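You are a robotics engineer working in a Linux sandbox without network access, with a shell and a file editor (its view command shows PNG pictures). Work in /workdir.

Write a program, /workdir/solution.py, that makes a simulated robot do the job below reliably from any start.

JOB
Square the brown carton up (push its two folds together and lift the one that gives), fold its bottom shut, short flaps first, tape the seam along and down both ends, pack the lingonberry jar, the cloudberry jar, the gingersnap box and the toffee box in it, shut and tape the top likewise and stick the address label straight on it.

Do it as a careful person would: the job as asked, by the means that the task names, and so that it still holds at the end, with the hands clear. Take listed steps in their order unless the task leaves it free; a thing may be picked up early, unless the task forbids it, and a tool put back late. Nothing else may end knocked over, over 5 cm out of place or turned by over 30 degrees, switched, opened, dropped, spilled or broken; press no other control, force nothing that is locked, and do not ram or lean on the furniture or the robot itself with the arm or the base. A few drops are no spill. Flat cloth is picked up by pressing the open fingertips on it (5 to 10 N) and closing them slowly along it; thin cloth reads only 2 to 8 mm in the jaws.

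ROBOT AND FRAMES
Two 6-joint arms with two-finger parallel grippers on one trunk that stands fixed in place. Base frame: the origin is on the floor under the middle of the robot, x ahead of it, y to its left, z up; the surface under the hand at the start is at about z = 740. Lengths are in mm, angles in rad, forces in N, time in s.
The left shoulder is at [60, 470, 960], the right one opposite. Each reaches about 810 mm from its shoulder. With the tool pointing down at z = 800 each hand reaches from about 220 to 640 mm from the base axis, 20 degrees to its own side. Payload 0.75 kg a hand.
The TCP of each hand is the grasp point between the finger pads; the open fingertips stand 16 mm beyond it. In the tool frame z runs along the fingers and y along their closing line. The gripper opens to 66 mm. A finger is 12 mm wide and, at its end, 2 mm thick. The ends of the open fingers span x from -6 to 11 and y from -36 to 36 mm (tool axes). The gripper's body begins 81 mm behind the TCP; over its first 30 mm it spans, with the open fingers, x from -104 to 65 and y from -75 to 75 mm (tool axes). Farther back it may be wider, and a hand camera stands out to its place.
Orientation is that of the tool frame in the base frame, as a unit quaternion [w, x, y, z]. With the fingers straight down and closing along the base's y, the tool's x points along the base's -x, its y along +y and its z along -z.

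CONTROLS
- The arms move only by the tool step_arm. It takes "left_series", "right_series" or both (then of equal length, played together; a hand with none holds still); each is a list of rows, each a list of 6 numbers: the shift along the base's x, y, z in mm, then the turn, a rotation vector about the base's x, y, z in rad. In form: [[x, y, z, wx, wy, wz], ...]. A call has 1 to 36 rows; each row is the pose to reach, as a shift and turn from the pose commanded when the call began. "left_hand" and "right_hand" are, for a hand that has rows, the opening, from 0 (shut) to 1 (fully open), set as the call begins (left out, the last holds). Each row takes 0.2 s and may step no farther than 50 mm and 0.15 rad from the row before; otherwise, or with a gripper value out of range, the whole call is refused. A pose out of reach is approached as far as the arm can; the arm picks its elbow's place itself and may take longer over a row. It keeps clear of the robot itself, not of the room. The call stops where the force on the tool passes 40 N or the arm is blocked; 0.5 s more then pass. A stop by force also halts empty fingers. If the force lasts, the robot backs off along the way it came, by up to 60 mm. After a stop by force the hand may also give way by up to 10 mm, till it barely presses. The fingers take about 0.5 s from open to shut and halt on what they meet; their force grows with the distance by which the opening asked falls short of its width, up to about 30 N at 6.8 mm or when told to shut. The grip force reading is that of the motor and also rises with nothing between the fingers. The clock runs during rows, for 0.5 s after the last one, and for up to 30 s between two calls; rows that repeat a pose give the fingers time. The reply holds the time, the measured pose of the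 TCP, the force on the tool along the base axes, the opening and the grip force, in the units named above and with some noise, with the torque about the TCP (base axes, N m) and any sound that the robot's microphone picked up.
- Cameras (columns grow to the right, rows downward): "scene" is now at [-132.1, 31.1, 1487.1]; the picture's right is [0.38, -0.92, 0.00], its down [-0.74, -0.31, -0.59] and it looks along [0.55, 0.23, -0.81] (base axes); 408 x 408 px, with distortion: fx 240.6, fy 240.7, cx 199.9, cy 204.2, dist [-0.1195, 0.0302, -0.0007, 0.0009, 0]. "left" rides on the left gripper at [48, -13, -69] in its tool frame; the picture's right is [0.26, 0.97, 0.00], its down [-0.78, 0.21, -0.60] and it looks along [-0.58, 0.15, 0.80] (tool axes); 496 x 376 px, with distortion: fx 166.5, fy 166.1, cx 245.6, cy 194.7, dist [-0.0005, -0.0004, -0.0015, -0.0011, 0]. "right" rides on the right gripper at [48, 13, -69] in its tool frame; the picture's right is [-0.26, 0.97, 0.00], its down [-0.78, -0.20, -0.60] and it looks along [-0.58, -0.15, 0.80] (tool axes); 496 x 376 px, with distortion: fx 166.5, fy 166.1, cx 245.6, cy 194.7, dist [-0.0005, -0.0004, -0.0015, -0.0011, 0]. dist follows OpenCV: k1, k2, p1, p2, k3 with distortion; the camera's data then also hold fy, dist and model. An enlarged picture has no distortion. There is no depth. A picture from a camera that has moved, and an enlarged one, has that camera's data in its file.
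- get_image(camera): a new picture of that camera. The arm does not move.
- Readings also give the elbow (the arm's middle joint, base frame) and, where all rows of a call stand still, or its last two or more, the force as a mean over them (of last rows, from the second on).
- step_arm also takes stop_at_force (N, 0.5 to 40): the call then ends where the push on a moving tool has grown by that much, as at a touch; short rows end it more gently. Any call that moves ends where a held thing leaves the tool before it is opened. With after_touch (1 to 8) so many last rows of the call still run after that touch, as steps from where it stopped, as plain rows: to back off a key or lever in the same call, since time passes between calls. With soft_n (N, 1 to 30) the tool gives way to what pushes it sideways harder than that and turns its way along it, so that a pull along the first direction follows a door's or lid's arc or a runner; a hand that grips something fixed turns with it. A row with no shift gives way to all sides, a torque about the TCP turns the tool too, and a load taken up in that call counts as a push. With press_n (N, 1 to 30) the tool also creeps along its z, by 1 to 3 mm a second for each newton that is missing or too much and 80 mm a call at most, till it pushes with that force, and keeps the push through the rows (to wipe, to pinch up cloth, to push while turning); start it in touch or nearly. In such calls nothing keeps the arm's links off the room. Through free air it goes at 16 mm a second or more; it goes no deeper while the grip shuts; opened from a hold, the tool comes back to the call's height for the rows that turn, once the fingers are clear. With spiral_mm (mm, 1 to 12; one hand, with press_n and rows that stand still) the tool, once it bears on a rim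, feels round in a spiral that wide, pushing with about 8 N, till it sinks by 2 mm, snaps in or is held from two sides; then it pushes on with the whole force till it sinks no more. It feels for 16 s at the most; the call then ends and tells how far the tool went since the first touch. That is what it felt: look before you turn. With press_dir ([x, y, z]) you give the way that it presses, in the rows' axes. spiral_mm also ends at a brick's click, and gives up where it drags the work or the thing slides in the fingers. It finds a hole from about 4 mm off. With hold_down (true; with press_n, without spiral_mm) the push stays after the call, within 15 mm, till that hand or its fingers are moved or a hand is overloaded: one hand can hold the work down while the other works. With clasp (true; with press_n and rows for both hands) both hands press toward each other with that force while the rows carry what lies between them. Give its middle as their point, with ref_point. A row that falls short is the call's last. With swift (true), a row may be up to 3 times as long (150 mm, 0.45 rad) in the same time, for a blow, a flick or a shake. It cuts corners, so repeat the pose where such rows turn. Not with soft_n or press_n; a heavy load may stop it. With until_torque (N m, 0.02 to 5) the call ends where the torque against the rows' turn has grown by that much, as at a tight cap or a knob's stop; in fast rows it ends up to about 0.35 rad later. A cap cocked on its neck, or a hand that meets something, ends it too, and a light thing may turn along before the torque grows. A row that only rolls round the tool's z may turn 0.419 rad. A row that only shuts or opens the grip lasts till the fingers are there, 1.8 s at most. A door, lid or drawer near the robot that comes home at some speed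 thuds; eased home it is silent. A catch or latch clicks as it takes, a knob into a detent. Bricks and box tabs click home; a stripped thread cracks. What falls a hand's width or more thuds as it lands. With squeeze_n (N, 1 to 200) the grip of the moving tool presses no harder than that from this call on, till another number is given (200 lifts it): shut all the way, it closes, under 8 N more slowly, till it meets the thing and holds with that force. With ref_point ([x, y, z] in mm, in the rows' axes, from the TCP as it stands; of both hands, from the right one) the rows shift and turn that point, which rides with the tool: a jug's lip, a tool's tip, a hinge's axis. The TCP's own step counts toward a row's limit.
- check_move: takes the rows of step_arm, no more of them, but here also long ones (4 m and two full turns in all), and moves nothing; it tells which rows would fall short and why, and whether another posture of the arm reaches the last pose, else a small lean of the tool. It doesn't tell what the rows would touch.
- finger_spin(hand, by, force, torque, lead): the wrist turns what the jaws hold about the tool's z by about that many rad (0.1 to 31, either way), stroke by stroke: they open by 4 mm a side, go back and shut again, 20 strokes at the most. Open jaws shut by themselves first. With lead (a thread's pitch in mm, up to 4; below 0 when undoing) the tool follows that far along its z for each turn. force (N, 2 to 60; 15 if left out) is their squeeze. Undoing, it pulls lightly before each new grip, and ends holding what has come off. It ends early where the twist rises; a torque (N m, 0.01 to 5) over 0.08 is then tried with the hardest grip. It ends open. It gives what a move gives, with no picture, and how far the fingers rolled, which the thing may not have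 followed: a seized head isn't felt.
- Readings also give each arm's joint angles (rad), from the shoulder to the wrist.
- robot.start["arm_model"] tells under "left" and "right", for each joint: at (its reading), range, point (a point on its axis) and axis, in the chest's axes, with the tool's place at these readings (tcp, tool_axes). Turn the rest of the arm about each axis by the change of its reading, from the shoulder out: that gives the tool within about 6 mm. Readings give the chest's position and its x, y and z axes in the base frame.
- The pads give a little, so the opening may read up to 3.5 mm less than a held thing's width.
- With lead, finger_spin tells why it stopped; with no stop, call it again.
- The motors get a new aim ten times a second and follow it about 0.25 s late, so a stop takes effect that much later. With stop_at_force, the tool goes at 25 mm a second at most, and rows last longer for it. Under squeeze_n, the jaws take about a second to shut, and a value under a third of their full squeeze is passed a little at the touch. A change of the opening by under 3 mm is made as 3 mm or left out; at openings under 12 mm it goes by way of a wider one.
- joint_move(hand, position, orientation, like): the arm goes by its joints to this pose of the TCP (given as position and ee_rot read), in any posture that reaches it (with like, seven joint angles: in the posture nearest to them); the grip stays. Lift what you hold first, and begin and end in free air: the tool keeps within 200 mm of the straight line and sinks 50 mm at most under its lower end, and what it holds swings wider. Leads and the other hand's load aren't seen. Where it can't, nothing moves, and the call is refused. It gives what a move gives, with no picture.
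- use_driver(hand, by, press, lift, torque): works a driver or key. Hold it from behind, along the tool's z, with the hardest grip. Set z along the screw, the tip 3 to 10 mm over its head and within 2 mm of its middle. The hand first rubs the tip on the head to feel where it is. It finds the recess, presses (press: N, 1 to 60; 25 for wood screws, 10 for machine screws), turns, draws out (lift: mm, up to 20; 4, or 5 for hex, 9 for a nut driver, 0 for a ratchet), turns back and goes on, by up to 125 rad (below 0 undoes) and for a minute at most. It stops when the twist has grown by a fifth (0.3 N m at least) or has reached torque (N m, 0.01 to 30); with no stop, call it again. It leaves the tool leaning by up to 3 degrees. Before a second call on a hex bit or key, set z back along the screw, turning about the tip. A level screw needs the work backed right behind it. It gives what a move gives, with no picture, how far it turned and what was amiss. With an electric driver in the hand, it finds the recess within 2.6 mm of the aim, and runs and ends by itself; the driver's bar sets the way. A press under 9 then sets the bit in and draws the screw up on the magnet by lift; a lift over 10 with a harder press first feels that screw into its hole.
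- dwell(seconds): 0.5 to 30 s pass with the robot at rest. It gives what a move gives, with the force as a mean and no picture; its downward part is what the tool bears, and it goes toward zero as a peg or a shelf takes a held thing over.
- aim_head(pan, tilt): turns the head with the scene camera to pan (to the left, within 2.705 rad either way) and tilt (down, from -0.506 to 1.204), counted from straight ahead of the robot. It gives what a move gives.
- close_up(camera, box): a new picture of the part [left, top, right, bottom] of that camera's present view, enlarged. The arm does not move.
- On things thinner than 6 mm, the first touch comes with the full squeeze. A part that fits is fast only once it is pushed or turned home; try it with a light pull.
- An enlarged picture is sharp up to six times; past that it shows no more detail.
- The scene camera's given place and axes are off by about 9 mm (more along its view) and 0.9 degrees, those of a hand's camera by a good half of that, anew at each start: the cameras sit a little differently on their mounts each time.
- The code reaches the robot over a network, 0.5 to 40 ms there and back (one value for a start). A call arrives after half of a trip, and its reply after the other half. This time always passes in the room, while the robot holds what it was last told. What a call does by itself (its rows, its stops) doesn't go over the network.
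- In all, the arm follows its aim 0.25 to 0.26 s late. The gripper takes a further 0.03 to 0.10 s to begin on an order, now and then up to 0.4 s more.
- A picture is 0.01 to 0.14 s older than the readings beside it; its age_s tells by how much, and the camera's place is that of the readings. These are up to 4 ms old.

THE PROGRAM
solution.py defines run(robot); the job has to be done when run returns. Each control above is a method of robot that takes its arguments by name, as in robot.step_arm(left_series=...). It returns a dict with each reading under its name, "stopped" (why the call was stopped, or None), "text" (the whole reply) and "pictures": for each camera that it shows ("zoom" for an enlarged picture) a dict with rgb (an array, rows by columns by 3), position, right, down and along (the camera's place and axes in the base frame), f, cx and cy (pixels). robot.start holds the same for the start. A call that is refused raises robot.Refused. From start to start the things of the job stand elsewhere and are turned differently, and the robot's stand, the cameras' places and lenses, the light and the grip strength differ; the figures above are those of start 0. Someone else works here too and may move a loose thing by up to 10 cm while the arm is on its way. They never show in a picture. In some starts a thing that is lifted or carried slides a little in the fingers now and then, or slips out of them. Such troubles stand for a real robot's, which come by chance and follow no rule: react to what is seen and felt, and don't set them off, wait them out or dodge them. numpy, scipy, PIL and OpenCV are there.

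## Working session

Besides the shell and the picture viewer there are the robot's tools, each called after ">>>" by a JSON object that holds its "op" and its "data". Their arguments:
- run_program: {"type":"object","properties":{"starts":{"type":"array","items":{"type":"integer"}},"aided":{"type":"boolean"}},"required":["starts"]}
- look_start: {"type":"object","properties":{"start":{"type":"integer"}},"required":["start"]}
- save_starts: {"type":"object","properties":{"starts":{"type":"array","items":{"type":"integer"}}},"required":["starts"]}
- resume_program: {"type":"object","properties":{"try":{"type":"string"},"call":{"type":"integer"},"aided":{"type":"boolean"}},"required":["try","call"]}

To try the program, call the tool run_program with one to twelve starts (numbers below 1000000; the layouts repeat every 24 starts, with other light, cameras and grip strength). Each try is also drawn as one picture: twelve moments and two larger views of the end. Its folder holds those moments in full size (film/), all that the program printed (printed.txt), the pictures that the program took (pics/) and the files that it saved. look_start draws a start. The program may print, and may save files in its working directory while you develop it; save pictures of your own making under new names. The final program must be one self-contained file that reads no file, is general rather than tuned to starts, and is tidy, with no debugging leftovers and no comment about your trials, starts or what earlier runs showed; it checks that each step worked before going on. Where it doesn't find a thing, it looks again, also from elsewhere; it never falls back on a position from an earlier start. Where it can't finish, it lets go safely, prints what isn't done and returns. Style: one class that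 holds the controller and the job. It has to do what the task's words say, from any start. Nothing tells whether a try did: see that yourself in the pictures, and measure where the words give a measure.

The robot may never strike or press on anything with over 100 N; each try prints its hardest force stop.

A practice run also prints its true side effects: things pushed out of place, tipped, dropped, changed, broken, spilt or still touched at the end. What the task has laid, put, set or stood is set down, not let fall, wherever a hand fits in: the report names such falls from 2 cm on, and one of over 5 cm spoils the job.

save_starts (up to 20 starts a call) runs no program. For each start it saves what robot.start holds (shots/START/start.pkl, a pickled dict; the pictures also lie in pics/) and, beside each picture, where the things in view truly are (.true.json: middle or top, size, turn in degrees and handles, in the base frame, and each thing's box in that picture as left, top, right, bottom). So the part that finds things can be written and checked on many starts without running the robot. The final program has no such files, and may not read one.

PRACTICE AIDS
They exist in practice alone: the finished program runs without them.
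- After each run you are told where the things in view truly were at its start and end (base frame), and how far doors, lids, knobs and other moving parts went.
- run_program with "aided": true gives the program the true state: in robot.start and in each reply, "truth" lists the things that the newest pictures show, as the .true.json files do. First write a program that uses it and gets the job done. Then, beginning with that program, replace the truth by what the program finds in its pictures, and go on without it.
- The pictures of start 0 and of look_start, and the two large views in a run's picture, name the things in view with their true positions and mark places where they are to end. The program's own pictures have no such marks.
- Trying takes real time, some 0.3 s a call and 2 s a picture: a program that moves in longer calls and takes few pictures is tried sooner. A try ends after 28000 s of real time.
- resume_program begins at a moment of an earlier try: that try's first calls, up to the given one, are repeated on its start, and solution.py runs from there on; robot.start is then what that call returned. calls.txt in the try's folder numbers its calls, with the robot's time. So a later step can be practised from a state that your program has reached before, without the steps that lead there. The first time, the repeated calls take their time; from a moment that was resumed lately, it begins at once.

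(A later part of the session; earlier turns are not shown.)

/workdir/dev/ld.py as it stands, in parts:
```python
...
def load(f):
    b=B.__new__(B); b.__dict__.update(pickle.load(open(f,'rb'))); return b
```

```bash
cd /workdir/dev; cat dev.py f1.py mk.py mock.py go.sh lg.sh lf.sh e.sh ds.py t1.py t2.py
```

```text
import pickle, time, json, os
np.set_printoptions(precision=1, suppress=True, linewidth=170)
TRACE=[]
class Dev:
    n=0
    def call(self,name,**k):
        self.n+=1
        try: r=super().call(name,**k)
        except self.robot.Refused as e: print('REFUSED',name,str(e)[:200]); raise
        if not hasattr(self,'truth'): self.truth={}
        self.take_truth(r)
        if 'left_position' in r: TRACE.append(dict(n=self.n,name=name,t=r['time_s'],stop=r['stopped'],heard=self.heard(),floor=getattr(self,'carton',{}).get('floor'),**{h:dict(q=self.joints(h),aim=self.aim[h].copy(),read=self.read_joints(h),slack=self.slack[h].copy(),trim=self.trim[h].copy(),err=self.joint_error[h].copy(),moved=h+'_series' in k,F=np.array(r[h+'_ft_force']),T=np.array(r[h+'_wrist_torque']),w=r[h+'_gripper_width']) for h in HANDS}))
        if r.get('stopped'): print('STOP',self.n,r['stopped'][:90])
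        for l in r['text'].split('\n'):
            if not l.startswith(('time_s','left_','right_','chest','head pan','left joints','right joints','picture','truth','taken','stops so far','stopped in')) and 'heard: rip' not in l and 'times; it has' not in l and l.strip() and name!='check_move' and not self.mock(): print('  >>',self.n,l[:200])
        return r
    def take_truth(self,r):
        if r.get('truth'):
            self.fresh=set()
            for t in r['truth']:
                if getattr(self,'gauge',None):
                    a,d=self.gauge; t=dict(t); f=lambda p:[round(float(v),1) for v in rz(a)@vec(*p)+d]
                    if 'centre' in t: t['centre']=f(t['centre'])
                    if 'yaw' in t: t['yaw']=round(t['yaw']+a,1)
                    if t.get('handles'): t['handles']=[f(h) for h in t['handles']]
                k=t['name'].replace('brown carton ','').replace('brown ',''); self.truth[k]=t; self.fresh.add(k)
    slow=0
    def follow(self,paths,stride=20.0,swing=0.09,grips=None,**k):
        if not self.slow or self.mock(): return super().follow(paths,stride,swing,grips,**k)
        tr=self.trace(paths,stride,swing); n=len(next(iter(tr.values())))
        for i in range(0,n,self.slow):
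            ok=self.play({h:t[i:i+self.slow] for h,t in tr.items()},grips,**k); self.picture('scene'); self.watch()
            if not ok: return False
        return True
    def watch(s):
        c=s.true_carton(); f=s.carton['floor']; r=relative(f,c['floor'])
        print(s.n,'c',r[0][:2],round(yaw_of(r)),s.truth['carton']['tilt'],c['upper'].round(),*[x for h in HANDS for x in (h[0],s.spot(h,TOE).round(),(f[1].T@s.lag(h)).round())])
    def free_way(self,hand,goal,*a):
        t=time.time(); w=super().free_way(hand,goal,*a)
        if getattr(self,'verbose',0) or time.time()-t>3: print('   way',hand,'%.1fs'%(time.time()-t),*[np.degrees(q).round().astype(int) for q in [self.aim[hand]]+w])
        return w
    def show(self,*hs,tag=''):
        for h in hs:
            p,R=self.pose(h)
            print(self.n,tag,h[0],'p',p,'lag',self.lag(h),'rot',np.degrees(turn_of(self.aimed(h)[1]@R.T)),'F',np.round(self.reading[h+'_ft_force']),'w',self.width(h),self.reading[h+'_gripper_force'])
    def cs(self,tag=''):
        ab=lambda k:''.join(w[:2] if i==0 else w[0].upper() for i,w in enumerate(k.split()))
        c=self.truth.get('carton') if 'carton' in self.fresh else None
        print(self.n,tag,'%.0fs'%self.reading['time_s'],c and (c['centre'],c['yaw'],c['tilt']),' '.join('%s=%d'%(ab(k),t['now']) for k,t in sorted(self.truth.items()) if 'now' in t and k in self.fresh))
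    def dump(self,name):
        pickle.dump({k:v for k,v in self.__dict__.items() if k not in('robot','reading','heard','ties','log') and not callable(v)},open(name+'.pkl','wb')); print('saved',name,'at call',self.n)
    def snap(self,P,span=450,name=None):
        """scene close-up around a point"""
        if getattr(self,'head',None)!=tuple(self.reading['head pan, tilt']) or not hasattr(self,'ov'):
            self.ov=self.picture('scene'); self.head=tuple(self.reading['head pan, tilt'])
        v=self.corrected('scene',self.ov); u=project(v,P)[0]; r=span/2*v['f']/np.linalg.norm(P-v['position'])
        u=np.clip(u,r+1,407-r)
        z=self.corrected('scene',self.enlarged('scene',(u[0]-r,u[1]-r,u[0]+r,u[1]+r)))
        if name: cv2.imwrite('s%03d_%s.png'%(self.n,name),z['rgb'][...,::-1])
        return z

tcp=lambda tip,R:(tip-16*R[:,2],R)
def gun(roller,travel,theta,dip=0,pinch=vec(-38,-18,-7)):
    t=rz(travel)[:,0]; c,s=math.cos(math.radians(theta)),math.sin(math.radians(theta))
    x=-c*UP-s*t; y=-c*t+s*UP; G=np.column_stack([x,y,np.cross(x,y)])
    return roller+G@(pinch-vec(141.5,-50.5,0)), G@ry(-dip)@DOWN
def gun_truth(b):
    g=b.truth['blue tape gun']
    if not g['handles']: return vec(0,0,0),np.eye(3)
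    C=vec(*g['centre']); d=unit(vec(*g['handles'][0])-C); y=b.pose('right')[1][:,1]
    z=unit(np.cross(-d,y)); G=np.column_stack([-d,np.cross(z,-d),z])@rz(-math.degrees(math.atan2(18,94)))
    return C+G@vec(141.5,-50.5,0),G
def gun_show(b,tag=''):
    r,G=gun_truth(b); p,R=b.pose('right')
    print('    roller',r,'in hand',R.T@(r-p),'twist',np.degrees(turn_of(R.T@G@DOWN)),'qlag',(b.aim['right']-b.joints('right'))*1000,[ (k,v) for k,v in b.truth.items() if 'tape' in k and 'gun' not in k])
def at(point,R,local): return point-R@np.asarray(local,float),R
def cframe(b):
    c=b.truth['carton']; O=vec(*c['centre'][:2],TABLE); Rc=rz(c['yaw']); return (lambda x,y,z:O+Rc@vec(x,y,z)),c['yaw']
def cpose(b):
    """carton axes (x along the long walls, y toward the top flaps, z from front wall to back wall) and the front wall's centre"""
    T=b.truth; c=vec(*T['carton']['centre']); g=lambda k:vec(*T[k]['centre'])
    return c
def flaps(b,tag=''):
    b.picture('scene'); b.cs(tag)
def sframe(b):
    """standing carton: W(x along, y across, z) about its middle"""
    c=b.truth['carton']; yaw=c['yaw']; t=b.truth['right wall']['now'] if 'right wall' in b.fresh else b.truth['left wall']['now']
    up=1 if c['centre'][2]>830 else -1
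    O=vec(*c['centre'][:2],TABLE)+rz(yaw)@vec(70*math.cos(math.radians(t)),up*71.75,0)
    return (lambda x,y,z:O+rz(yaw)@vec(x,y,z)),yaw
def gun_grasp(b):
    b.picture('scene')
    if type(b.robot).__name__=='Mock': return getattr(b,'grasp',None) or (vec(-159,-31,111),ry(38.3)@DOWN)
    r,G=gun_truth(b); p,R=b.pose('right'); b.grasp=(R.T@(r-p),R.T@G); return b.grasp
def gun2(grasp,roller,travel,theta):
    t=rz(travel)[:,0]; c,s=math.cos(math.radians(theta)),math.sin(math.radians(theta))
    x=-c*UP-s*t; y=-c*t+s*UP; R=np.column_stack([x,y,np.cross(x,y)])@grasp[1].T
    return roller-R@grasp[0],R
def gun_rel(b,W,yaw,tag=''):
    r,G=gun_truth(b); p,R=b.pose('right'); Y=rz(yaw); T=b.truth; g=Y.T@G
    print(b.n,tag,'roller',Y.T@(r-W(0,0,0)),'phi %.0f side %.0f skew %.0f'%(math.degrees(math.atan2(g[0,0],-g[2,0])),math.degrees(math.asin(g[2,2])),math.degrees(math.asin(g[0,2]))),'inhand',R.T@(r-p),'lag',b.lag('right'),'F',np.round(Y.T@b.reading['right_ft_force']),'w',b.width('right'),'| cart',T['carton']['centre'],T['carton']['yaw'],T['carton']['tilt'],[T[k+' bottom flap']['now'] for k in('front','back')],[(k,v) for k,v in T.items() if 'tape' in k and 'gun' not in k])

LEAF={0:(175,116,318,117),1:(241,96,385,83),2:(185,92,325,71),3:(218,71,362,50),4:(215,94,357,80),5:(216,85,357,86),6:(218,64,358,80),7:(234,104,378,84),8:(233,55,372,90),9:(215,87,357,89),10:(210,107,348,81),11:(184,105,322,122),12:(172,100,307,128),13:(255,103,395,77),14:(176,52,318,75),15:(217,113,355,96),16:(253,88,394,98),17:(215,107,355,103),18:(162,81,302,63),19:(166,85,306,104),20:(230,78,370,80),21:(250,52,395,53),22:(235,82,376,101),23:(172,65,312,78)}
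class Truth:
    """perception stand-ins"""
    def note(s,name,score,frame):
        k={'label':'address label','gun':'blue tape gun','board':'preserve board'}.get(name,name); t=s.truth.get(k)
        if 'jar' in k and t: t=min([s.truth[j] for j in ITEMS[2:]],key=lambda t:np.linalg.norm(frame[0]-t['centre']))
        if s.joint_error['left'].any() and score<0.55 and name!='board': print('  ',name[:8],'%.2f'%score,*([(frame[0]-t['centre'])[:2],'' if 'jar' in k else round(wrap(yaw_of(frame)-t['yaw'],180),1)] if t else [frame[0][:2]]),end='\n' if name==ITEMS[3] else ';')
    def set_gauge(s):
        P=[(s.things[n][0][:2],vec(*s.truth[k]['centre'][:2])) for n,k in (('carton','carton'),('label','address label'),('gun','blue tape gun'),('toffee box',)*2,('gingersnap box',)*2) if n in s.things and k in s.truth]
        A,Bq=map(np.array,zip(*P)); f=lambda x:(Bq@rz(x[0])[:2,:2].T+x[1:]-A).ravel()
        x=least_squares(f,np.zeros(3),loss='cauchy').x; s.gauge=(x[0],vec(*x[1:],0)); print('gauge',x,f(x)); s.picture('scene')
    def mock(s): return type(s.robot).__name__=='Mock'
    def true_world(s,i):
        T=s.truth; fr=lambda t:(vec(*t['centre']),rz(t['yaw']))
        s.set_thing('board',fr(T['preserve board'])); s.things['label']=fr(T['address label'])
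        s.things.update({k:fr(T[k]) for k in ITEMS})
        for k in ITEMS: s.world[k]=item_boxes(k,s.things[k])
        if 'address label' in T: s.world['label']=placed(fr(T['address label']),[block((-60,-35,-75),(60,85,0)),block((-38,-57,-2),(38,0,0))])
        s.things['gun']=fr(T['blue tape gun']); s.world['gun']=placed(s.things['gun'],GUN)
        u=LEAF[i]; p,q=vec(900-3*u[1],700-3*u[0],TABLE),vec(900-3*u[3],700-3*u[2],TABLE)
        s.world['leaflet']=placed(((p+q)/2,rz(bearing(q-p))@rx(-15)),[block((-215,0,0),(215,20,280))])
    def true_carton(s):
        T=s.truth; c=T['carton']; yaw=c['yaw']; x,y,z=c['centre']
        t=[T[k]['now'] for k in('right wall','left wall') if k in s.fresh] or [T.get('left wall',{'now':88})['now']]; t=t[0]
        now=lambda k,e:T.get('%s %s flap'%(k,e),{'now':0})['now']
        if c['tilt']<45: return lying_carton(x,y,yaw,t)
        if c['tilt']>135:
            o=vec(x,y,0)+rz(yaw)@vec(70*cos(t),0,0); k=lying_carton(*(o-rz(yaw)@vec(70*cos(t),0,0))[:2],yaw,t,True); k['upper']=vec(*[now(a,'top') for a in('back','right','front','left')]); return k
        up=1 if z>830 else -1; o=vec(x,y,0)+rz(yaw)@vec(70*cos(t),up*71.75,0)
        if up>0: return standing_carton(o[0],o[1],yaw,BOTTOM_UP,[now(a,'bottom') for a in('front','right','back','left')],t)
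        return standing_carton(o[0],o[1],yaw,UPRIGHT,[now(a,'top') for a in('back','right','front','left')],180-t)
    def record(s,tag,P,span=430,**more):
        z=s.snap(P,span,tag); s.picture('scene') if 0 else 0
        if not s.mock(): pickle.dump(dict(tag=tag,view=z,**more,things=dict(s.things),held=dict(s.held),wood=s.wood,truth={k:dict(v) for k,v in s.truth.items()},fresh=set(s.fresh),prior=getattr(s,'carton',None),q={h:s.joints(h) for h in HANDS},open={h:s.width(h) for h in HANDS},grasp=s.grasp,world=dict(s.world)),open('d%03d_%s.pkl'%(s.n,tag),'wb'))
    def probe(s,tag):
        s.picture('scene'); s.record(tag,s.carton['frame'][0]); s.cs(tag); print('    lag',s.lag('left'),s.lag('right'))
    def see_items(s,name=None):
        s.picture('scene')
        if s.mock(): return
        fr=set(s.fresh); s.record('items',s.things[name or ITEMS[0]][0],300); s.fresh=fr
        for k in ITEMS:
            if k in s.fresh: t=s.truth[k]; s.things[k]=vec(*t['centre']),rz(t['yaw']); s.world[k]=item_boxes(k,s.things[k])
        if name: print('   in carton',name,name in s.fresh,relative(s.carton['floor'],s.things[name])[0],round(yaw_of(relative(s.carton['floor'],s.things[name]))),s.truth[name]['tilt'])
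    def see_carton(s):
        s.picture('scene')
        if s.mock(): s.set_carton(getattr(s,'carton',None) or s.true_carton()); return
        fr=set(s.fresh); c=s.true_carton(); s.record('carton',c['frame'][0]); s.fresh=fr; s.set_carton(c); print(s.n,'%.0fs carton'%s.reading['time_s'],c['floor'][0][:2],round(bearing(c['floor'][1][:,0])),'tilt',s.truth['carton']['tilt'],'lean',c['lean'],c['upper'])
    def clasp_rep(s,k):
        s.picture('scene'); T=s.truth; c=T['carton']; print('   clasp',k,c['centre'],c['yaw'],c['tilt'],'%.0f'%s.reach_across(),s.lag('left'),s.lag('right'))
    def see_label(s):
        s.picture('scene'); t=s.truth['address label']; s.things['label']=vec(*t['centre']),rz(t['yaw'])
    def lab(s,tag):
        s.picture('scene'); t=s.truth['address label']; p=s.pose('left'); s.snap(vec(*t['centre']),240,tag)
        print(s.n,tag,'label' in ' '.join(s.fresh),'in hand',relative(p,(vec(*t['centre']),np.eye(3)))[0],'on carton',relative(s.carton['floor'],(vec(*t['centre']),np.eye(3)))[0],'yaw',round(t['yaw']-yaw_of(s.carton['floor'])),t['tilt'],'lag',s.lag('left'),'w',s.width('left'))
    def see_gun(s):
        s.picture('scene'); g=s.truth['blue tape gun']; s.record('gun',vec(*g['centre'])); s.things['gun']=vec(*g['centre']),rz(g['yaw']); s.world['gun']=placed(s.things['gun'],GUN); print(s.n,'gun',g['centre'],g['yaw'],g['tilt'])
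    def true_grasp(s):
        s.picture('scene')
        if s.mock(): return GUN_GRASP
        g=s.truth['blue tape gun']; C=vec(*g['centre']); d=unit(vec(*g['handles'][0])-C); p,R=s.pose('right'); y=R@GUN_GRASP[1][:,1]
        z=unit(np.cross(-d,y)); G=np.column_stack([-d,np.cross(z,-d),z])@rz(-math.degrees(math.atan2(18,94)))
        return relative((p,R),(C,G))
    def see_grasp(s):
        g=s.true_grasp()
        if not s.mock():
            v=s.corrected('right',s.picture('right')); s.record('grasp',within(s.pose('right'),g)[0],400,hand=v,true=g); s.picture('scene')
        s.grasp=g; s.held['right']=placed(s.grasp,GUN); s.show_grasp(s.grasp)
    def show_grasp(s,g,tag=''):
        print(s.n,tag,'grasp: roller',g[0]+g[1]@ROLLER,'turn',np.degrees(turn_of(g[1]@GUN_GRASP[1].T)),'q',np.degrees(s.joints('right')).round(),'w',s.width('right'))
    def gun_rep(s,tag):
        g=s.true_grasp(); fl=s.carton['floor']; loc=lambda pose,g:relative(fl,within(within(pose,g),(ROLLER,np.eye(3))))
        t,r,a=loc(s.pose('right'),g),loc(s.pose('right'),s.grasp),loc(s.aimed('right'),s.grasp); c=s.carton if s.mock() else s.true_carton()
        print(s.n,tag,'aim',a[0],'read',r[0],'true',t[0],'phi %.0f side %.0f'%(math.degrees(math.atan2(t[1][0,0],-t[1][2,0])),math.degrees(math.asin(t[1][2,2]))),'| cart',relative(fl,c['floor'])[0][:2],round(bearing(c['floor'][1][:,0])),s.truth['carton']['tilt'],c['upper'][[0,2]])
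        s.log=getattr(s,'log',[])+[dict(tag=tag,aim=s.aim['right'].copy(),sent=s.sent['right'].copy(),read=s.read_joints('right'),err=s.joint_error['right'],slack=s.slack['right'].copy(),g=g,grasp=s.grasp,floor=fl,top=s.carton['top'],F=s.reading['right_ft_force'],T=s.reading['right_wrist_torque'])]
LAYC= {0: [434.0, 280.0], 1: [506.0, 215.0], 2: [508.0, 156.0], 3: [518.0, 107.0], 4: [507.0, 249.0], 5: [534.0, 130.0], 6: [517.0, 141.0], 7: [467.0, 62.0], 8: [518.0, 76.0], 9: [484.0, 130.0], 10: [458.0, 92.0], 11: [427.0, 140.0], 12: [446.0, 340.0], 13: [504.0, 106.0], 14: [529.0, 271.0], 15: [519.0, 170.0], 16: [474.0, 16.0], 17: [446.0, 111.0], 18: [515.0, 246.0], 19: [467.0, 262.0], 20: [537.0, 179.0], 21: [592.0, 36.0], 22: [520.0, 124.0], 23: [497.0, 199.0]}
def layout_of(b): return min(LAYC,key=lambda i:np.hypot(*(vec(*LAYC[i])-b.truth['address label']['centre'][:2])))
def quiet(f):
    def run(robot):
        import contextlib,traceback,sys
        if type(robot).__name__=='Mock': return f(robot)
        out=sys.stdout
        with open('log.txt','w',buffering=1) as o, contextlib.redirect_stdout(o):
            try: f(robot); print('END')
            except Exception as e:
                tb=traceback.extract_tb(e.__traceback__); print('EXC',repr(e),[(t.name,t.lineno) for t in tb][-5:])
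        pickle.dump(TRACE,open('trace.pkl','wb'))
        print(''.join(open('log.txt').readlines()[-1:]))
    return run
def run(robot):
    b=B(robot)
    if not STATE:
        if b.mock(): b.overview=b.picture('scene'); b.true_world(layout_of(b))
        else: b.get_ready(); b.set_gauge()
        b.see_carton(); b.dump('cal')
    steps=[('cal',lambda:0),('sq',b.square_up),('st',lambda:b.stand_up(BOTTOM_UP)),('bot',b.fold_flaps),('tape',b.tape_end),('roll',b.roll_over),('up',lambda:b.stand_up(UPRIGHT)),('splay',b.splay),('pack',b.pack),('top',b.fold_flaps),('tape2',b.tape_end),('label',b.label)]
    names=[n for n,_ in steps]
    for n,f in steps[names.index(FROM):names.index(TO)+1]:
        t=time.process_time(); f(); b.dump(n); print('== %s done, cpu %.0f'%(n,time.process_time()-t))
#!/usr/bin/env python3
"""mk.py exp.py [state.pkl]: builds ../solution.py for an experiment"""
import sys,glob,base64,zlib,re,py_compile
src=''.join(open(f).read() for f in sorted(glob.glob('/workdir/dev/c[0-9]*.py')))
classes=[c for c in re.findall(r'^class (\w+):',src,re.M)]
src+='\n'+open('/workdir/dev/dev.py').read()
src+='\nclass B(Truth,Dev,%s):\n    def __init__(self,robot):\n        self.truth={}; self.fresh=set(); self.init_motion(robot)\n        if STATE:\n            st=pickle.load(open(STATE,"rb")); st.pop("heard",0); st["push"]={h:v for h,v in st.get("push",{}).items() if np.ndim(v)}; self.__dict__.update(st)\n            if "aim" not in st: [(self.restart(h),self.resync(h)) for h in HANDS]\n        self.take_truth(robot.start)\n'%','.join(classes[::-1])
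src+='import base64,zlib\nSTATE=%r\n'%(__import__('os').path.abspath(sys.argv[2]) if len(sys.argv)>2 else None)
src+=open(sys.argv[1]).read()+'\nrun=quiet(run)\n'
open('/workdir/solution.py','w').write(src); py_compile.compile('/workdir/solution.py',doraise=True)
#!/usr/bin/env python3
"""kinematic dry run of ../solution.py: mock.py START [state.pkl]"""
import sys,pickle,json,runpy,os,io,contextlib,traceback
import numpy as np
from c0_geom import *
class Refused(Exception): pass
class Mock:
    Refused=Refused
    def __init__(s,i,st):
        s.start=pickle.load(open(f'/workdir/shots/{i}/start.pkl','rb')); th={}
        for c in('scene','left','right'):
            for t in json.load(open(f'/workdir/shots/{i}/pics/000_{c}.true.json'))['things']: th[t['name']]=t
        if i==8: th['blue tape gun']={'name':'blue tape gun','centre':[427,-540,769],'yaw':-9,'tilt':0,'foot_top_z':[0,0],'handles':[]}
        if st and st.get('truth'): th.update({t['name']:t for t in st['truth'].values()})
        s.start['truth']=list(th.values()); s.r=dict(s.start); s.pics=s.start['pictures']; s.t=0
        s.q={h:np.delete(np.array(s.r[h+'_joint angles']),2) for h in HANDS}
        if st and 'sent' in st:
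            s.q=dict(st['sent']); s.start=s.rep()
    def rep(s):
        r=dict(s.r); r['time_s']=s.t; r['text']='heard: rip'
        for h in HANDS: r[h+'_joint angles']=list(np.insert(s.q[h],2,0)); r[h+'_position']=list(forward(h,s.q[h])[0])
        for h in HANDS: r[h+'_ft_force']=[0,0,min(20,5*max(0,766-forward(h,s.q[h])[0][2]))]
        return r
    def step_arm(s,**k):
        n=0
        for h in HANDS:
            if h+'_hand' in k: s.r[h+'_gripper_width']=66*k[h+'_hand']
            if h+'_series' not in k: continue
            p,R=forward(h,s.q[h]); n=len(k[h+'_series']); last=np.zeros(3),np.eye(3)
            for row in k[h+'_series']:
                T=turn(row[3:]); assert np.linalg.norm(row[:3]-last[0])<=50 and np.linalg.norm(turn_of(T@last[1].T))<=.15,'row too long'
                last=np.array(row[:3]),T
                q=min([inverse(h,p+row[:3],T@R,bd)[0] for bd in(1,-1)],key=lambda q:np.abs(q-s.q[h]).sum())
                if (q<JOINT_RANGE[:,0]).any() or (q>JOINT_RANGE[:,1]).any() or np.linalg.norm(forward(h,q)[0]-p-row[:3])>1: q=None
                if q is None: print('MOCK unreachable',h,p+row[:3],file=sys.stderr)
                else: s.q[h]=q
        s.t+=.2*n+.5
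        return s.rep()
    def joint_move(s,hand,position,orientation,like): s.q[hand]=np.delete(np.array(like),2); s.t+=2; return s.rep()
    def get_image(s,camera): return {**s.rep(),'pictures':s.pics}
    def close_up(s,camera,box): return {'text':'','stopped':None,'pictures':{'zoom':s.pics[camera]}}
    def aim_head(s,pan,tilt): return s.rep()
    def dwell(s,seconds): s.t+=seconds; return s.rep()
os.makedirs('/tmp/mock',exist_ok=True); 
g=runpy.run_path('/workdir/solution.py'); os.chdir('/tmp/mock')
m=Mock(int(sys.argv[1]),pickle.load(open(g['STATE'],'rb')) if g.get('STATE') else None)
o=io.StringIO()
for k in('SAG','RUB','RUB_LOADED','GIVE'): setattr(g['B'],k,np.zeros(6))
try:
    with contextlib.redirect_stdout(o): g['run'](m)
    print(o.getvalue()[-6500:] if len(sys.argv)>2 else '','mock ok, %.0f s'%m.t)
except Exception: print(o.getvalue()[-600:]); traceback.print_exc(limit=-5)
#!/bin/bash
# go.sh exp.py layout from to [state]
(echo "LAYOUT=$2; FROM='$3'; TO='$4'"; cat /workdir/dev/$1) > /tmp/exp.py; cd /workdir/dev; python3 mk.py /tmp/exp.py $5
#!/bin/bash
# lg.sh [start] [pattern to drop]: log of the newest run
d=$(ls -d /workdir/runs/*_start${1:-*} | tail -1); echo $d; grep -v "^left \(30\|None\)\|^right \(30\|None\)" $d/log.txt | cut -c1-${W:-190}
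#!/bin/bash
# lf.sh START N: tail of the log without routine lines
W=${W:-170} ./lg.sh $1 | grep -v "^saved\|^==\|lag \[.*\]$\|level\|^ties\|^missing\|^gauge\|   up \|dwell\|^/work" | tail -${2:-20}
#!/bin/bash
cd /workdir/dev; (echo "from ed import *"; cat) | python3 -
"""datasets"""
from wt import *
import os
ns={}; exec(open('dev.py').read(),globals())
def records(tag,since=66):
    for f in sorted(glob.glob('/workdir/runs/*/d*_%s.pkl'%tag)):
        if int(f.split('/')[-2][:3])>=since: yield f
def rec(f):
    d=pickle.load(open(f,'rb')); b=type('X',(Truth,Off),{})(); b.truth=d['truth']; b.fresh=d['fresh']; b.wood=d.get('wood') or {}; b.things=dict(d.get('things',{})); b.world=dict(d['world']); b.held=d.get('held') or {h:[] for h in HANDS}
    b.grasp=d['grasp']; b.opening=d['open']; b.aim=d['q']; b.joints=lambda h:d['q'][h]; b.width=lambda h:d['open'][h]; b.pose=lambda h:forward(h,d['q'][h]); b.d=d; b.name=f.split('/')[-2][:3]+'/'+f.split('/')[-2][-3:]+'/'+f.split('/')[-1][1:4]
    if 'scene' not in b.wood: b.wood['scene']=b.wood_colour([d['view']['rgb']])
    return b
def draw(view,edges,colour=(0,255,0),rgb=None):
    rgb=view['rgb'].copy() if rgb is None else rgb
    for u,v in project(view,edges[:,:3]).clip(-99,999): cv2.circle(rgb,(int(round(u)),int(round(v))),1,colour,-1)
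    return rgb
def sheet(ims,cols=4,size=380,names=None):
    ims=[cv2.resize(i,(size,int(size*i.shape[0]/i.shape[1]))) for i in ims]; h=max(i.shape[0] for i in ims); W=np.zeros((h*math.ceil(len(ims)/cols),size*cols,3),np.uint8)
    for k,i in enumerate(ims):
        if names: cv2.putText(i,names[k],(3,14),0,0.45,(255,255,0),1)
        W[h*(k//cols):h*(k//cols)+i.shape[0],size*(k%cols):size*(k%cols+1)]=i
    cv2.imwrite('/workdir/pics/m.png',W[...,::-1])
from ds import *
from multiprocessing import Pool
import time
def f(fn):
    b=rec(fn); c=b.true_carton(); p=b.d['prior']
    if not {'left wall','right wall'}&b.fresh and c['top'] is None and c['lean']>12: c['lean']=87.
    if b.truth['carton']['tilt']%90 not in (0,1,2,88,89): return None
    rng=np.random.default_rng(len(fn)+int(fn[-14:-11])); v=b.prepared(b.d['view'])
    up=np.array([min((-58,0,48,90) if k%2==0 else (0,85),key=lambda a:abs(a-x)) for k,x in enumerate(c['upper'])],float)
    flaps=() if min(up)>75 or c['top'] is None else (0,2) if up[0]>30 else (0,2,1,3)
    g=changed({**c,'upper':up,'lean':88. if c['lean']>74 else c['lean']+5 if c['lean']>12 else 2.},within(c['floor'],(vec(*rng.uniform(-25,25,2),0),rz(rng.uniform(-8,8)))))
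    t=time.process_time(); s,e=b.fit_carton(v,g,45,14,flaps,b.screens()); r=relative(c['floor'],e['floor']); E=carton_edges(e); E=E[~hidden(v['position'],E[:,:3],b.screens()+sheets(e))]
    return b.name,c['top'] or (None if c['lean']>12 else 0),s,*r[0][:2],yaw_of(r),e['lean']-c['lean'],e['upper']-c['upper'],c['upper'],time.process_time()-t,len(E),draw(v,E)
if __name__=='__main__':
    F=list(records('carton',77))[::int(sys.argv[1])]
    with Pool(2) as p: R=[r for r in p.map(f,F) if r]
    for top in (0,None,BOTTOM_UP,UPRIGHT):
        A=np.array([r[2:7] for r in R if r[1]==top]); print(top,len(A),'median',np.median(A,0).round(2).tolist(),'mad',np.median(np.abs(A-np.median(A,0)),0).round(2).tolist(),'least',A[:,0].min().round(2))
    bad=[r for r in R if max(abs(r[3]),abs(r[4]))>6.5 or abs(r[5])>2.5 or abs(r[6])>4 or np.abs(r[7]).max()>13]
    for r in bad[:24]: print(r[0],r[1],'%.2f'%r[2],r[10],np.array(r[3:7]),r[7].round(),r[8].round())
    print(len(bad),'of',len(R),'cpu',np.mean([r[9] for r in R])); sheet([r[-1] for r in bad[:8]],names=[r[0] for r in bad])
from ds import *
from multiprocessing import Pool
F=list(records('grasp',72))
def marks(hubr=38,hubz=26,rollz=24,R=54,end=-153,top=15):
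    return np.concatenate([circle(40,8.5,rollz,R,60),circle(40,8.5,hubz,hubr,60),polyline((-45,-29,top-2),(end+4,-29,top-2),step=9),polyline((-45,-7,top-2),(end+4,-7,top-2),step=9),polyline((end,-26,top),(end,-10,top),step=2)])
def f(a):
    fn,kw=a
    b=rec(fn); d=b.d
    if 'hand' not in d or 'right' not in b.wood: return
    pose=b.pose('right'); hv=b.prepared(d['hand'],'right'); sv=b.prepared(d['view'])
    pinch=(GUN_PINCH[0],rx(90)); back=relative(pinch,(np.zeros(3),np.eye(3))); out=[]
    G0=within(pose,GUN_GRASP); E=marks(**kw); u=project(hv,moved(G0,E)[:,:3]); dep=(moved(G0,E)[:,:3]-hv['position'])@hv['along']
    Eh=E[(u[:,1]>5)&(u[:,0]>5)&(dep>10)]
    for sights in ([(hv,(moved(back,Eh),{}))],[(hv,(moved(back,Eh),{})),(sv,(moved(back,E),{}))]):
        s,fr=b.align(sights,within(G0,pinch),(16,10),28); g=relative(pose,within(fr,back))
        out+=[s,*(within(g,(ROLLER,np.eye(3)))[0]-within(d['true'],(ROLLER,np.eye(3)))[0])[[0,2]],np.degrees(turn_of(g[1]@d['true'][1].T))[1]]
    G=within(pose,g)
    return b.name,np.array(out),np.degrees(turn_of(d['true'][1]@GUN_GRASP[1].T))[1],draw(hv,moved(G,Eh)),draw(sv,moved(G,E))
if __name__=='__main__':
  with Pool(2) as p:
    for kw in eval(sys.argv[1]):
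        R=[r for r in p.map(f,[(x,kw) for x in F]) if r]; A=np.array([r[1] for r in R]); print(kw,len(R),np.median(A,0).round(2).tolist(),np.median(np.abs(A-np.median(A,0)),0).round(1).tolist())
    if len(sys.argv)>2:
        for r in R: print(r[0],r[1].round(2).tolist(),round(r[2]))
    sheet([r[3] for r in R[::4][:4]]+[r[4] for r in R[::4][:4]],4,400)
```

```bash
cd /workdir/dev; cat wt.py; cat mont.py; ls /workdir/runs | tail -20; ls /workdir/runs/082_start134 | head -80 | tr '\n' ' '; for t in carton gun grasp items up over held; do echo $t $(ls /workdir/runs/*/d*_$t.pkl 2>/dev/null | wc -l); done
```

```text
"""truth worlds for offline planning"""
import runpy,sys,json,pickle,glob,subprocess
import numpy as np
src=''.join(open(f).read() for f in sorted(glob.glob('/workdir/dev/c[0-9]*.py')))
import re
exec(compile(src,'src','exec'))
np.set_printoptions(precision=1, suppress=True, linewidth=170)
Off=type('Off',tuple(globals()[c] for c in re.findall(r'^class (\w+):',src,re.M)[::-1]),{})
LEAF={0:(175,116,318,117),1:(241,96,385,83),2:(185,92,325,71),3:(218,71,362,50),4:(215,94,357,80),5:(216,85,357,86),6:(218,64,358,80),7:(234,104,378,84),8:(233,55,372,90),9:(215,87,357,89),10:(210,107,348,81),11:(184,105,322,122),12:(172,100,307,128),13:(255,103,395,77),14:(176,52,318,75),15:(217,113,355,96),16:(253,88,394,98),17:(215,107,355,103),18:(162,81,302,63),19:(166,85,306,104),20:(230,78,370,80),21:(250,52,395,53),22:(235,82,376,101),23:(172,65,312,78)}
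def truth(i):
    th={}
    for c in('scene','left','right'):
        for t in json.load(open(f'/workdir/shots/{i}/pics/000_{c}.true.json'))['things']: th[t['name'].replace('brown carton ','').replace('brown ','')]=t
    f=glob.glob(f'/workdir/runs/*_start{96+i}/survey.pkl')
    if f: th.update(pickle.load(open(f[0],'rb'))['truth'])
    return th
def world(i):
    T=truth(i); b=Off(); b.world={}; b.things={}; b.wood={}; b.grasp=None; b.opening=dict.fromkeys(HANDS,66.); b.held={h:[] for h in HANDS}; b.T=T
    fr=lambda t:(vec(*t['centre']),rz(t['yaw']))
    b.set_thing('board',fr(T['preserve board']))
    for k in ITEMS: b.set_thing(k,fr(T[k]))
    l=T['address label']; b.set_thing('label',fr(l))
    c=T.get('carton') or {'centre':[T['inside top']['centre'][0]+45,T['inside top']['centre'][1],742],'yaw':T['inside top']['yaw']}; b.c0=c
    g=T.get('blue tape gun') or {'centre':[c['centre'][0]+25,c['centre'][1]-365,769],'yaw':5}; b.gun=fr(g); b.set_thing('gun',b.gun)
    if i in LEAF:
        u=LEAF[i]; p,q=vec(900-3*u[1],700-3*u[0],TABLE),vec(900-3*u[3],700-3*u[2],TABLE)
    else: p,q=vec(c['centre'][0]+235,c['centre'][1]+170,TABLE),vec(c['centre'][0]+235,c['centre'][1]-250,TABLE)
    b.world['leaflet']=placed(((p+q)/2,rz(bearing(q-p))@rx(-15)),[block((-215,0,0),(215,20,280))])
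    return b
def diag(b,paths,touch=None,openings={},held={},without=()):
    out=[]; tr={}
    for h,poses in subdivide(paths,30,.17).items():
        o=[inverse(h,*poses,bd) for bd in(1,-1)]; k=int(o[1][1].min()-4>o[0][1].min()); q,room=o[k]; tr[h]=q; j=room.argmin()
        s='%s%s room %.0f@%d/%d q%s'%(h[0],'+-'[k],room.min(),j,len(room),np.degrees(q[j]).round().astype(int))
        for n,bx in [('body',b.BODY),('table',[])]+[(n,v) for n,v in b.world.items() if n not in without]:
            c=b.clearance(h,q,bx,[] if touch is not None else None,openings.get(h),held.get(h))
            t=b.clearance(h,q,[],[] if touch is not None else None,openings.get(h),held.get(h))
            if c.min()<20 and (n=='table' or c.min()<t.min()): s+=' %s %.0f@%d'%(n[:6],c.min(),c.argmin())
        if touch: c=b.clearance(h,q,[],touch,openings.get(h),held.get(h)); s+=' touch %.0f@%d'%(c.min(),c.argmin())
        out.append(s)
    if len(tr)==2:
        c=[b.clearance('left',[tr['left'][k]],[],b.arm_boxes('right',tr['right'][k],openings.get('right'),held.get('right')),openings.get('left'),[])[0] for k in range(len(tr['left']))]
        out.append('arms %.0f@%d'%(min(c),np.argmin(c)))
    return ' | '.join(out)
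import sys,glob
from PIL import Image, ImageDraw
# usage: mont.py run cols size ids...
run=sorted(glob.glob('/workdir/runs/*'))[-1] if sys.argv[1]=='L' else glob.glob('/workdir/runs/%s_*'%sys.argv[1].zfill(3))[0] if '/' not in sys.argv[1] else sys.argv[1]
cols=int(sys.argv[2]); size=int(sys.argv[3])
fs=[]
for a in sys.argv[4:]:
    if a=='all': fs+=[f for f in sorted(glob.glob(run+'/pics/*.png')) if '/000_' not in f]
    elif a=='film': fs+=sorted(glob.glob(run+'/film/*.png'))
    elif '-' in a and '*' not in a:
        lo,hi=map(int,a.split('-')); fs+=[f for f in sorted(glob.glob(run+'/pics/*.png')) if lo<=int(f.split('/')[-1].split('_')[0])<=hi]
    elif a.isdigit(): fs+=sorted(glob.glob(run+'/pics/%03d_*.png'%int(a)))
    else: fs+=sorted(glob.glob(run+'/'+a))
ims=[Image.open(f).convert('RGB') for f in fs]
ims=[i.resize((size,int(i.height*size/i.width)),Image.LANCZOS) for i in ims]
rows=(len(ims)+cols-1)//cols
hs=[max(i.height for i in ims[r*cols:(r+1)*cols]) for r in range(rows)]
W=Image.new('RGB',(size*min(cols,len(ims)),sum(hs)))
for k,(i,f) in enumerate(zip(ims,fs)):
    ImageDraw.Draw(i).text((3,3),f.split('/')[-1][:-4],fill=(0,255,0))
    W.paste(i,(size*(k%cols),sum(hs[:k//cols])))
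W.save('/workdir/pics/m.png'); print(W.size,len(ims))
078_start136
078_start137
079_start133
080_start133
081_start127
081_start132
081_start134
081_start135
081_start136
081_start137
082_start127
082_start132
082_start134
082_start135
082_start136
082_start137
083_start137
084_start137
085_start134
086_start134
bot.pkl cal.pkl calls.txt d046_carton.pkl d060_carton.pkl d090_up.pkl d097_over.pkl d102_carton.pkl d117_carton.pkl d126_carton.pkl d131_held.pkl d142_carton.pkl d144_gun.pkl d161_carton.pkl d164_grasp.pkl d193_carton.pkl film film.png held175.pkl log.txt pics printed.txt s046_carton.png s060_carton.png s090_up.png s097_over.png s102_carton.png s117_carton.png s126_carton.png s131_held.png s142_carton.png s144_gun.png s161_carton.png s164_grasp.png s193_carton.png solution.py sq.pkl st.pkl trace.pkl carton 274
gun 25
grasp 23
items 11
up 26
over 33
held 17
```

```bash
cd /workdir/dev; sed -n '/def take_item/,/def label/p' old_c5.txt | head -80; grep -n "def set_carton" -A4 old_c5.txt; python3 - <<'EOF'
import pickle,glob
d=pickle.load(open(sorted(glob.glob('/workdir/runs/*/d*_items.pkl'))[-1],'rb'))
print(list(d['truth'].keys())); print([ (k,v) for k,v in d['truth'].items() if 'tape' in k])
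EOF
```

```text
    def take_item(self, hand, name, dips):
        """Gives the dip at which the hand holds it."""
        room, dip, paths, tracks = self.item_room(hand, name, self.things[name], dips)
        print('take', name, hand, dip, round(room))
        above, on = paths[hand]
        self.begin({hand: tracks[hand][0]}, min(66, SIZES[name][1] + 16))
        self.follow({hand: [raised(on, 35)]})
        self.settle(hand)
        self.follow({hand: [on]}, stride=8)
        self.grip({hand: 0}, 6, squeeze_n=200 if 'jar' in name else 9)
        self.opening[hand] = SIZES[name][1]
        del self.world[name]
        self.follow({hand: [above]}, stride=10); print('   w', self.width(hand))
        self.held[hand] = placed(relative(self.item_grasp(name, dip), (np.zeros(3), np.eye(3))), [block(-SIZES[name] / 2, SIZES[name] / 2)])
        return dip

    def set_item(self, hand, name, frame, path, start):
        self.travel({hand: start}, pace=0.8)
        self.follow({hand: path[1:-1] + [raised(path[-1], 12)]}, stride=12)
        self.settle(hand)
        self.follow({hand: path[-1:]}, stride=4)
        self.grip({hand: SIZES[name][1] + 10}, 4, squeeze_n=200)
        self.held[hand] = []
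        self.follow({hand: path[-2::-1]}, stride=10)
        self.things[name] = frame[0], rz(yaw_of(frame))
        self.world[name] = item_boxes(name, self.things[name])

    def pack(self):
        for name in ITEMS:
            self.see_items()
            room, (dip, frame), paths, tracks = self.packing_way(name)
            print('pack', name, dip, round(room))
            if self.item_room('right', name, self.things[name], [dip])[0] < 5:
                room, place, dips = self.passing_place(name, dip)
                print('pass', round(room), place[0], yaw_of(place), dips)
                dips = [self.item_room('left', name, place, dips)[1]]
                self.take_item('left', name, dips)
                _, _, way, track = self.item_room('left', name, place, dips)
                self.set_item('left', name, place, way['left'], track['left'][0])
                self.park('left')
                self.see_items()
            self.take_item('right', name, [dip])
            self.set_item('right', name, frame, paths['right'], tracks['right'][0])
            self.park('right')
            self.see_carton(); self.see_items(name)

    def label(self):
6:    def set_carton(self, carton):
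7-        self.carton = carton
8-        self.world['carton'] = carton_boxes(carton)
9-
10-    def pick(self, what, ways, grips, touch=(), without=(), **options):
['carton', 'lingonberry jar', 'inside', 'cloudberry jar', 'gingersnap box', 'toffee box', 'address label', 'preserve board', 'left wall', 'back wall', 'left bottom flap', 'front bottom flap', 'back bottom flap', 'left top flap', 'front top flap', 'back top flap', 'blue tape gun', 'right wall', 'right top flap', 'right bottom flap', 'label feeder', 'parcel leaflet', 'yellow t-shirt', 'washing tub']
[('blue tape gun', {'name': 'blue tape gun', 'centre': [375.1, -569.7, 769.0], 'size': [307.0, 125.0, 58.0], 'yaw': np.float64(14.9), 'tilt': 0, 'foot_top_z': [740.0, 798.0], 'handles': [[289.0, -609.6, 769.0]]})]
```

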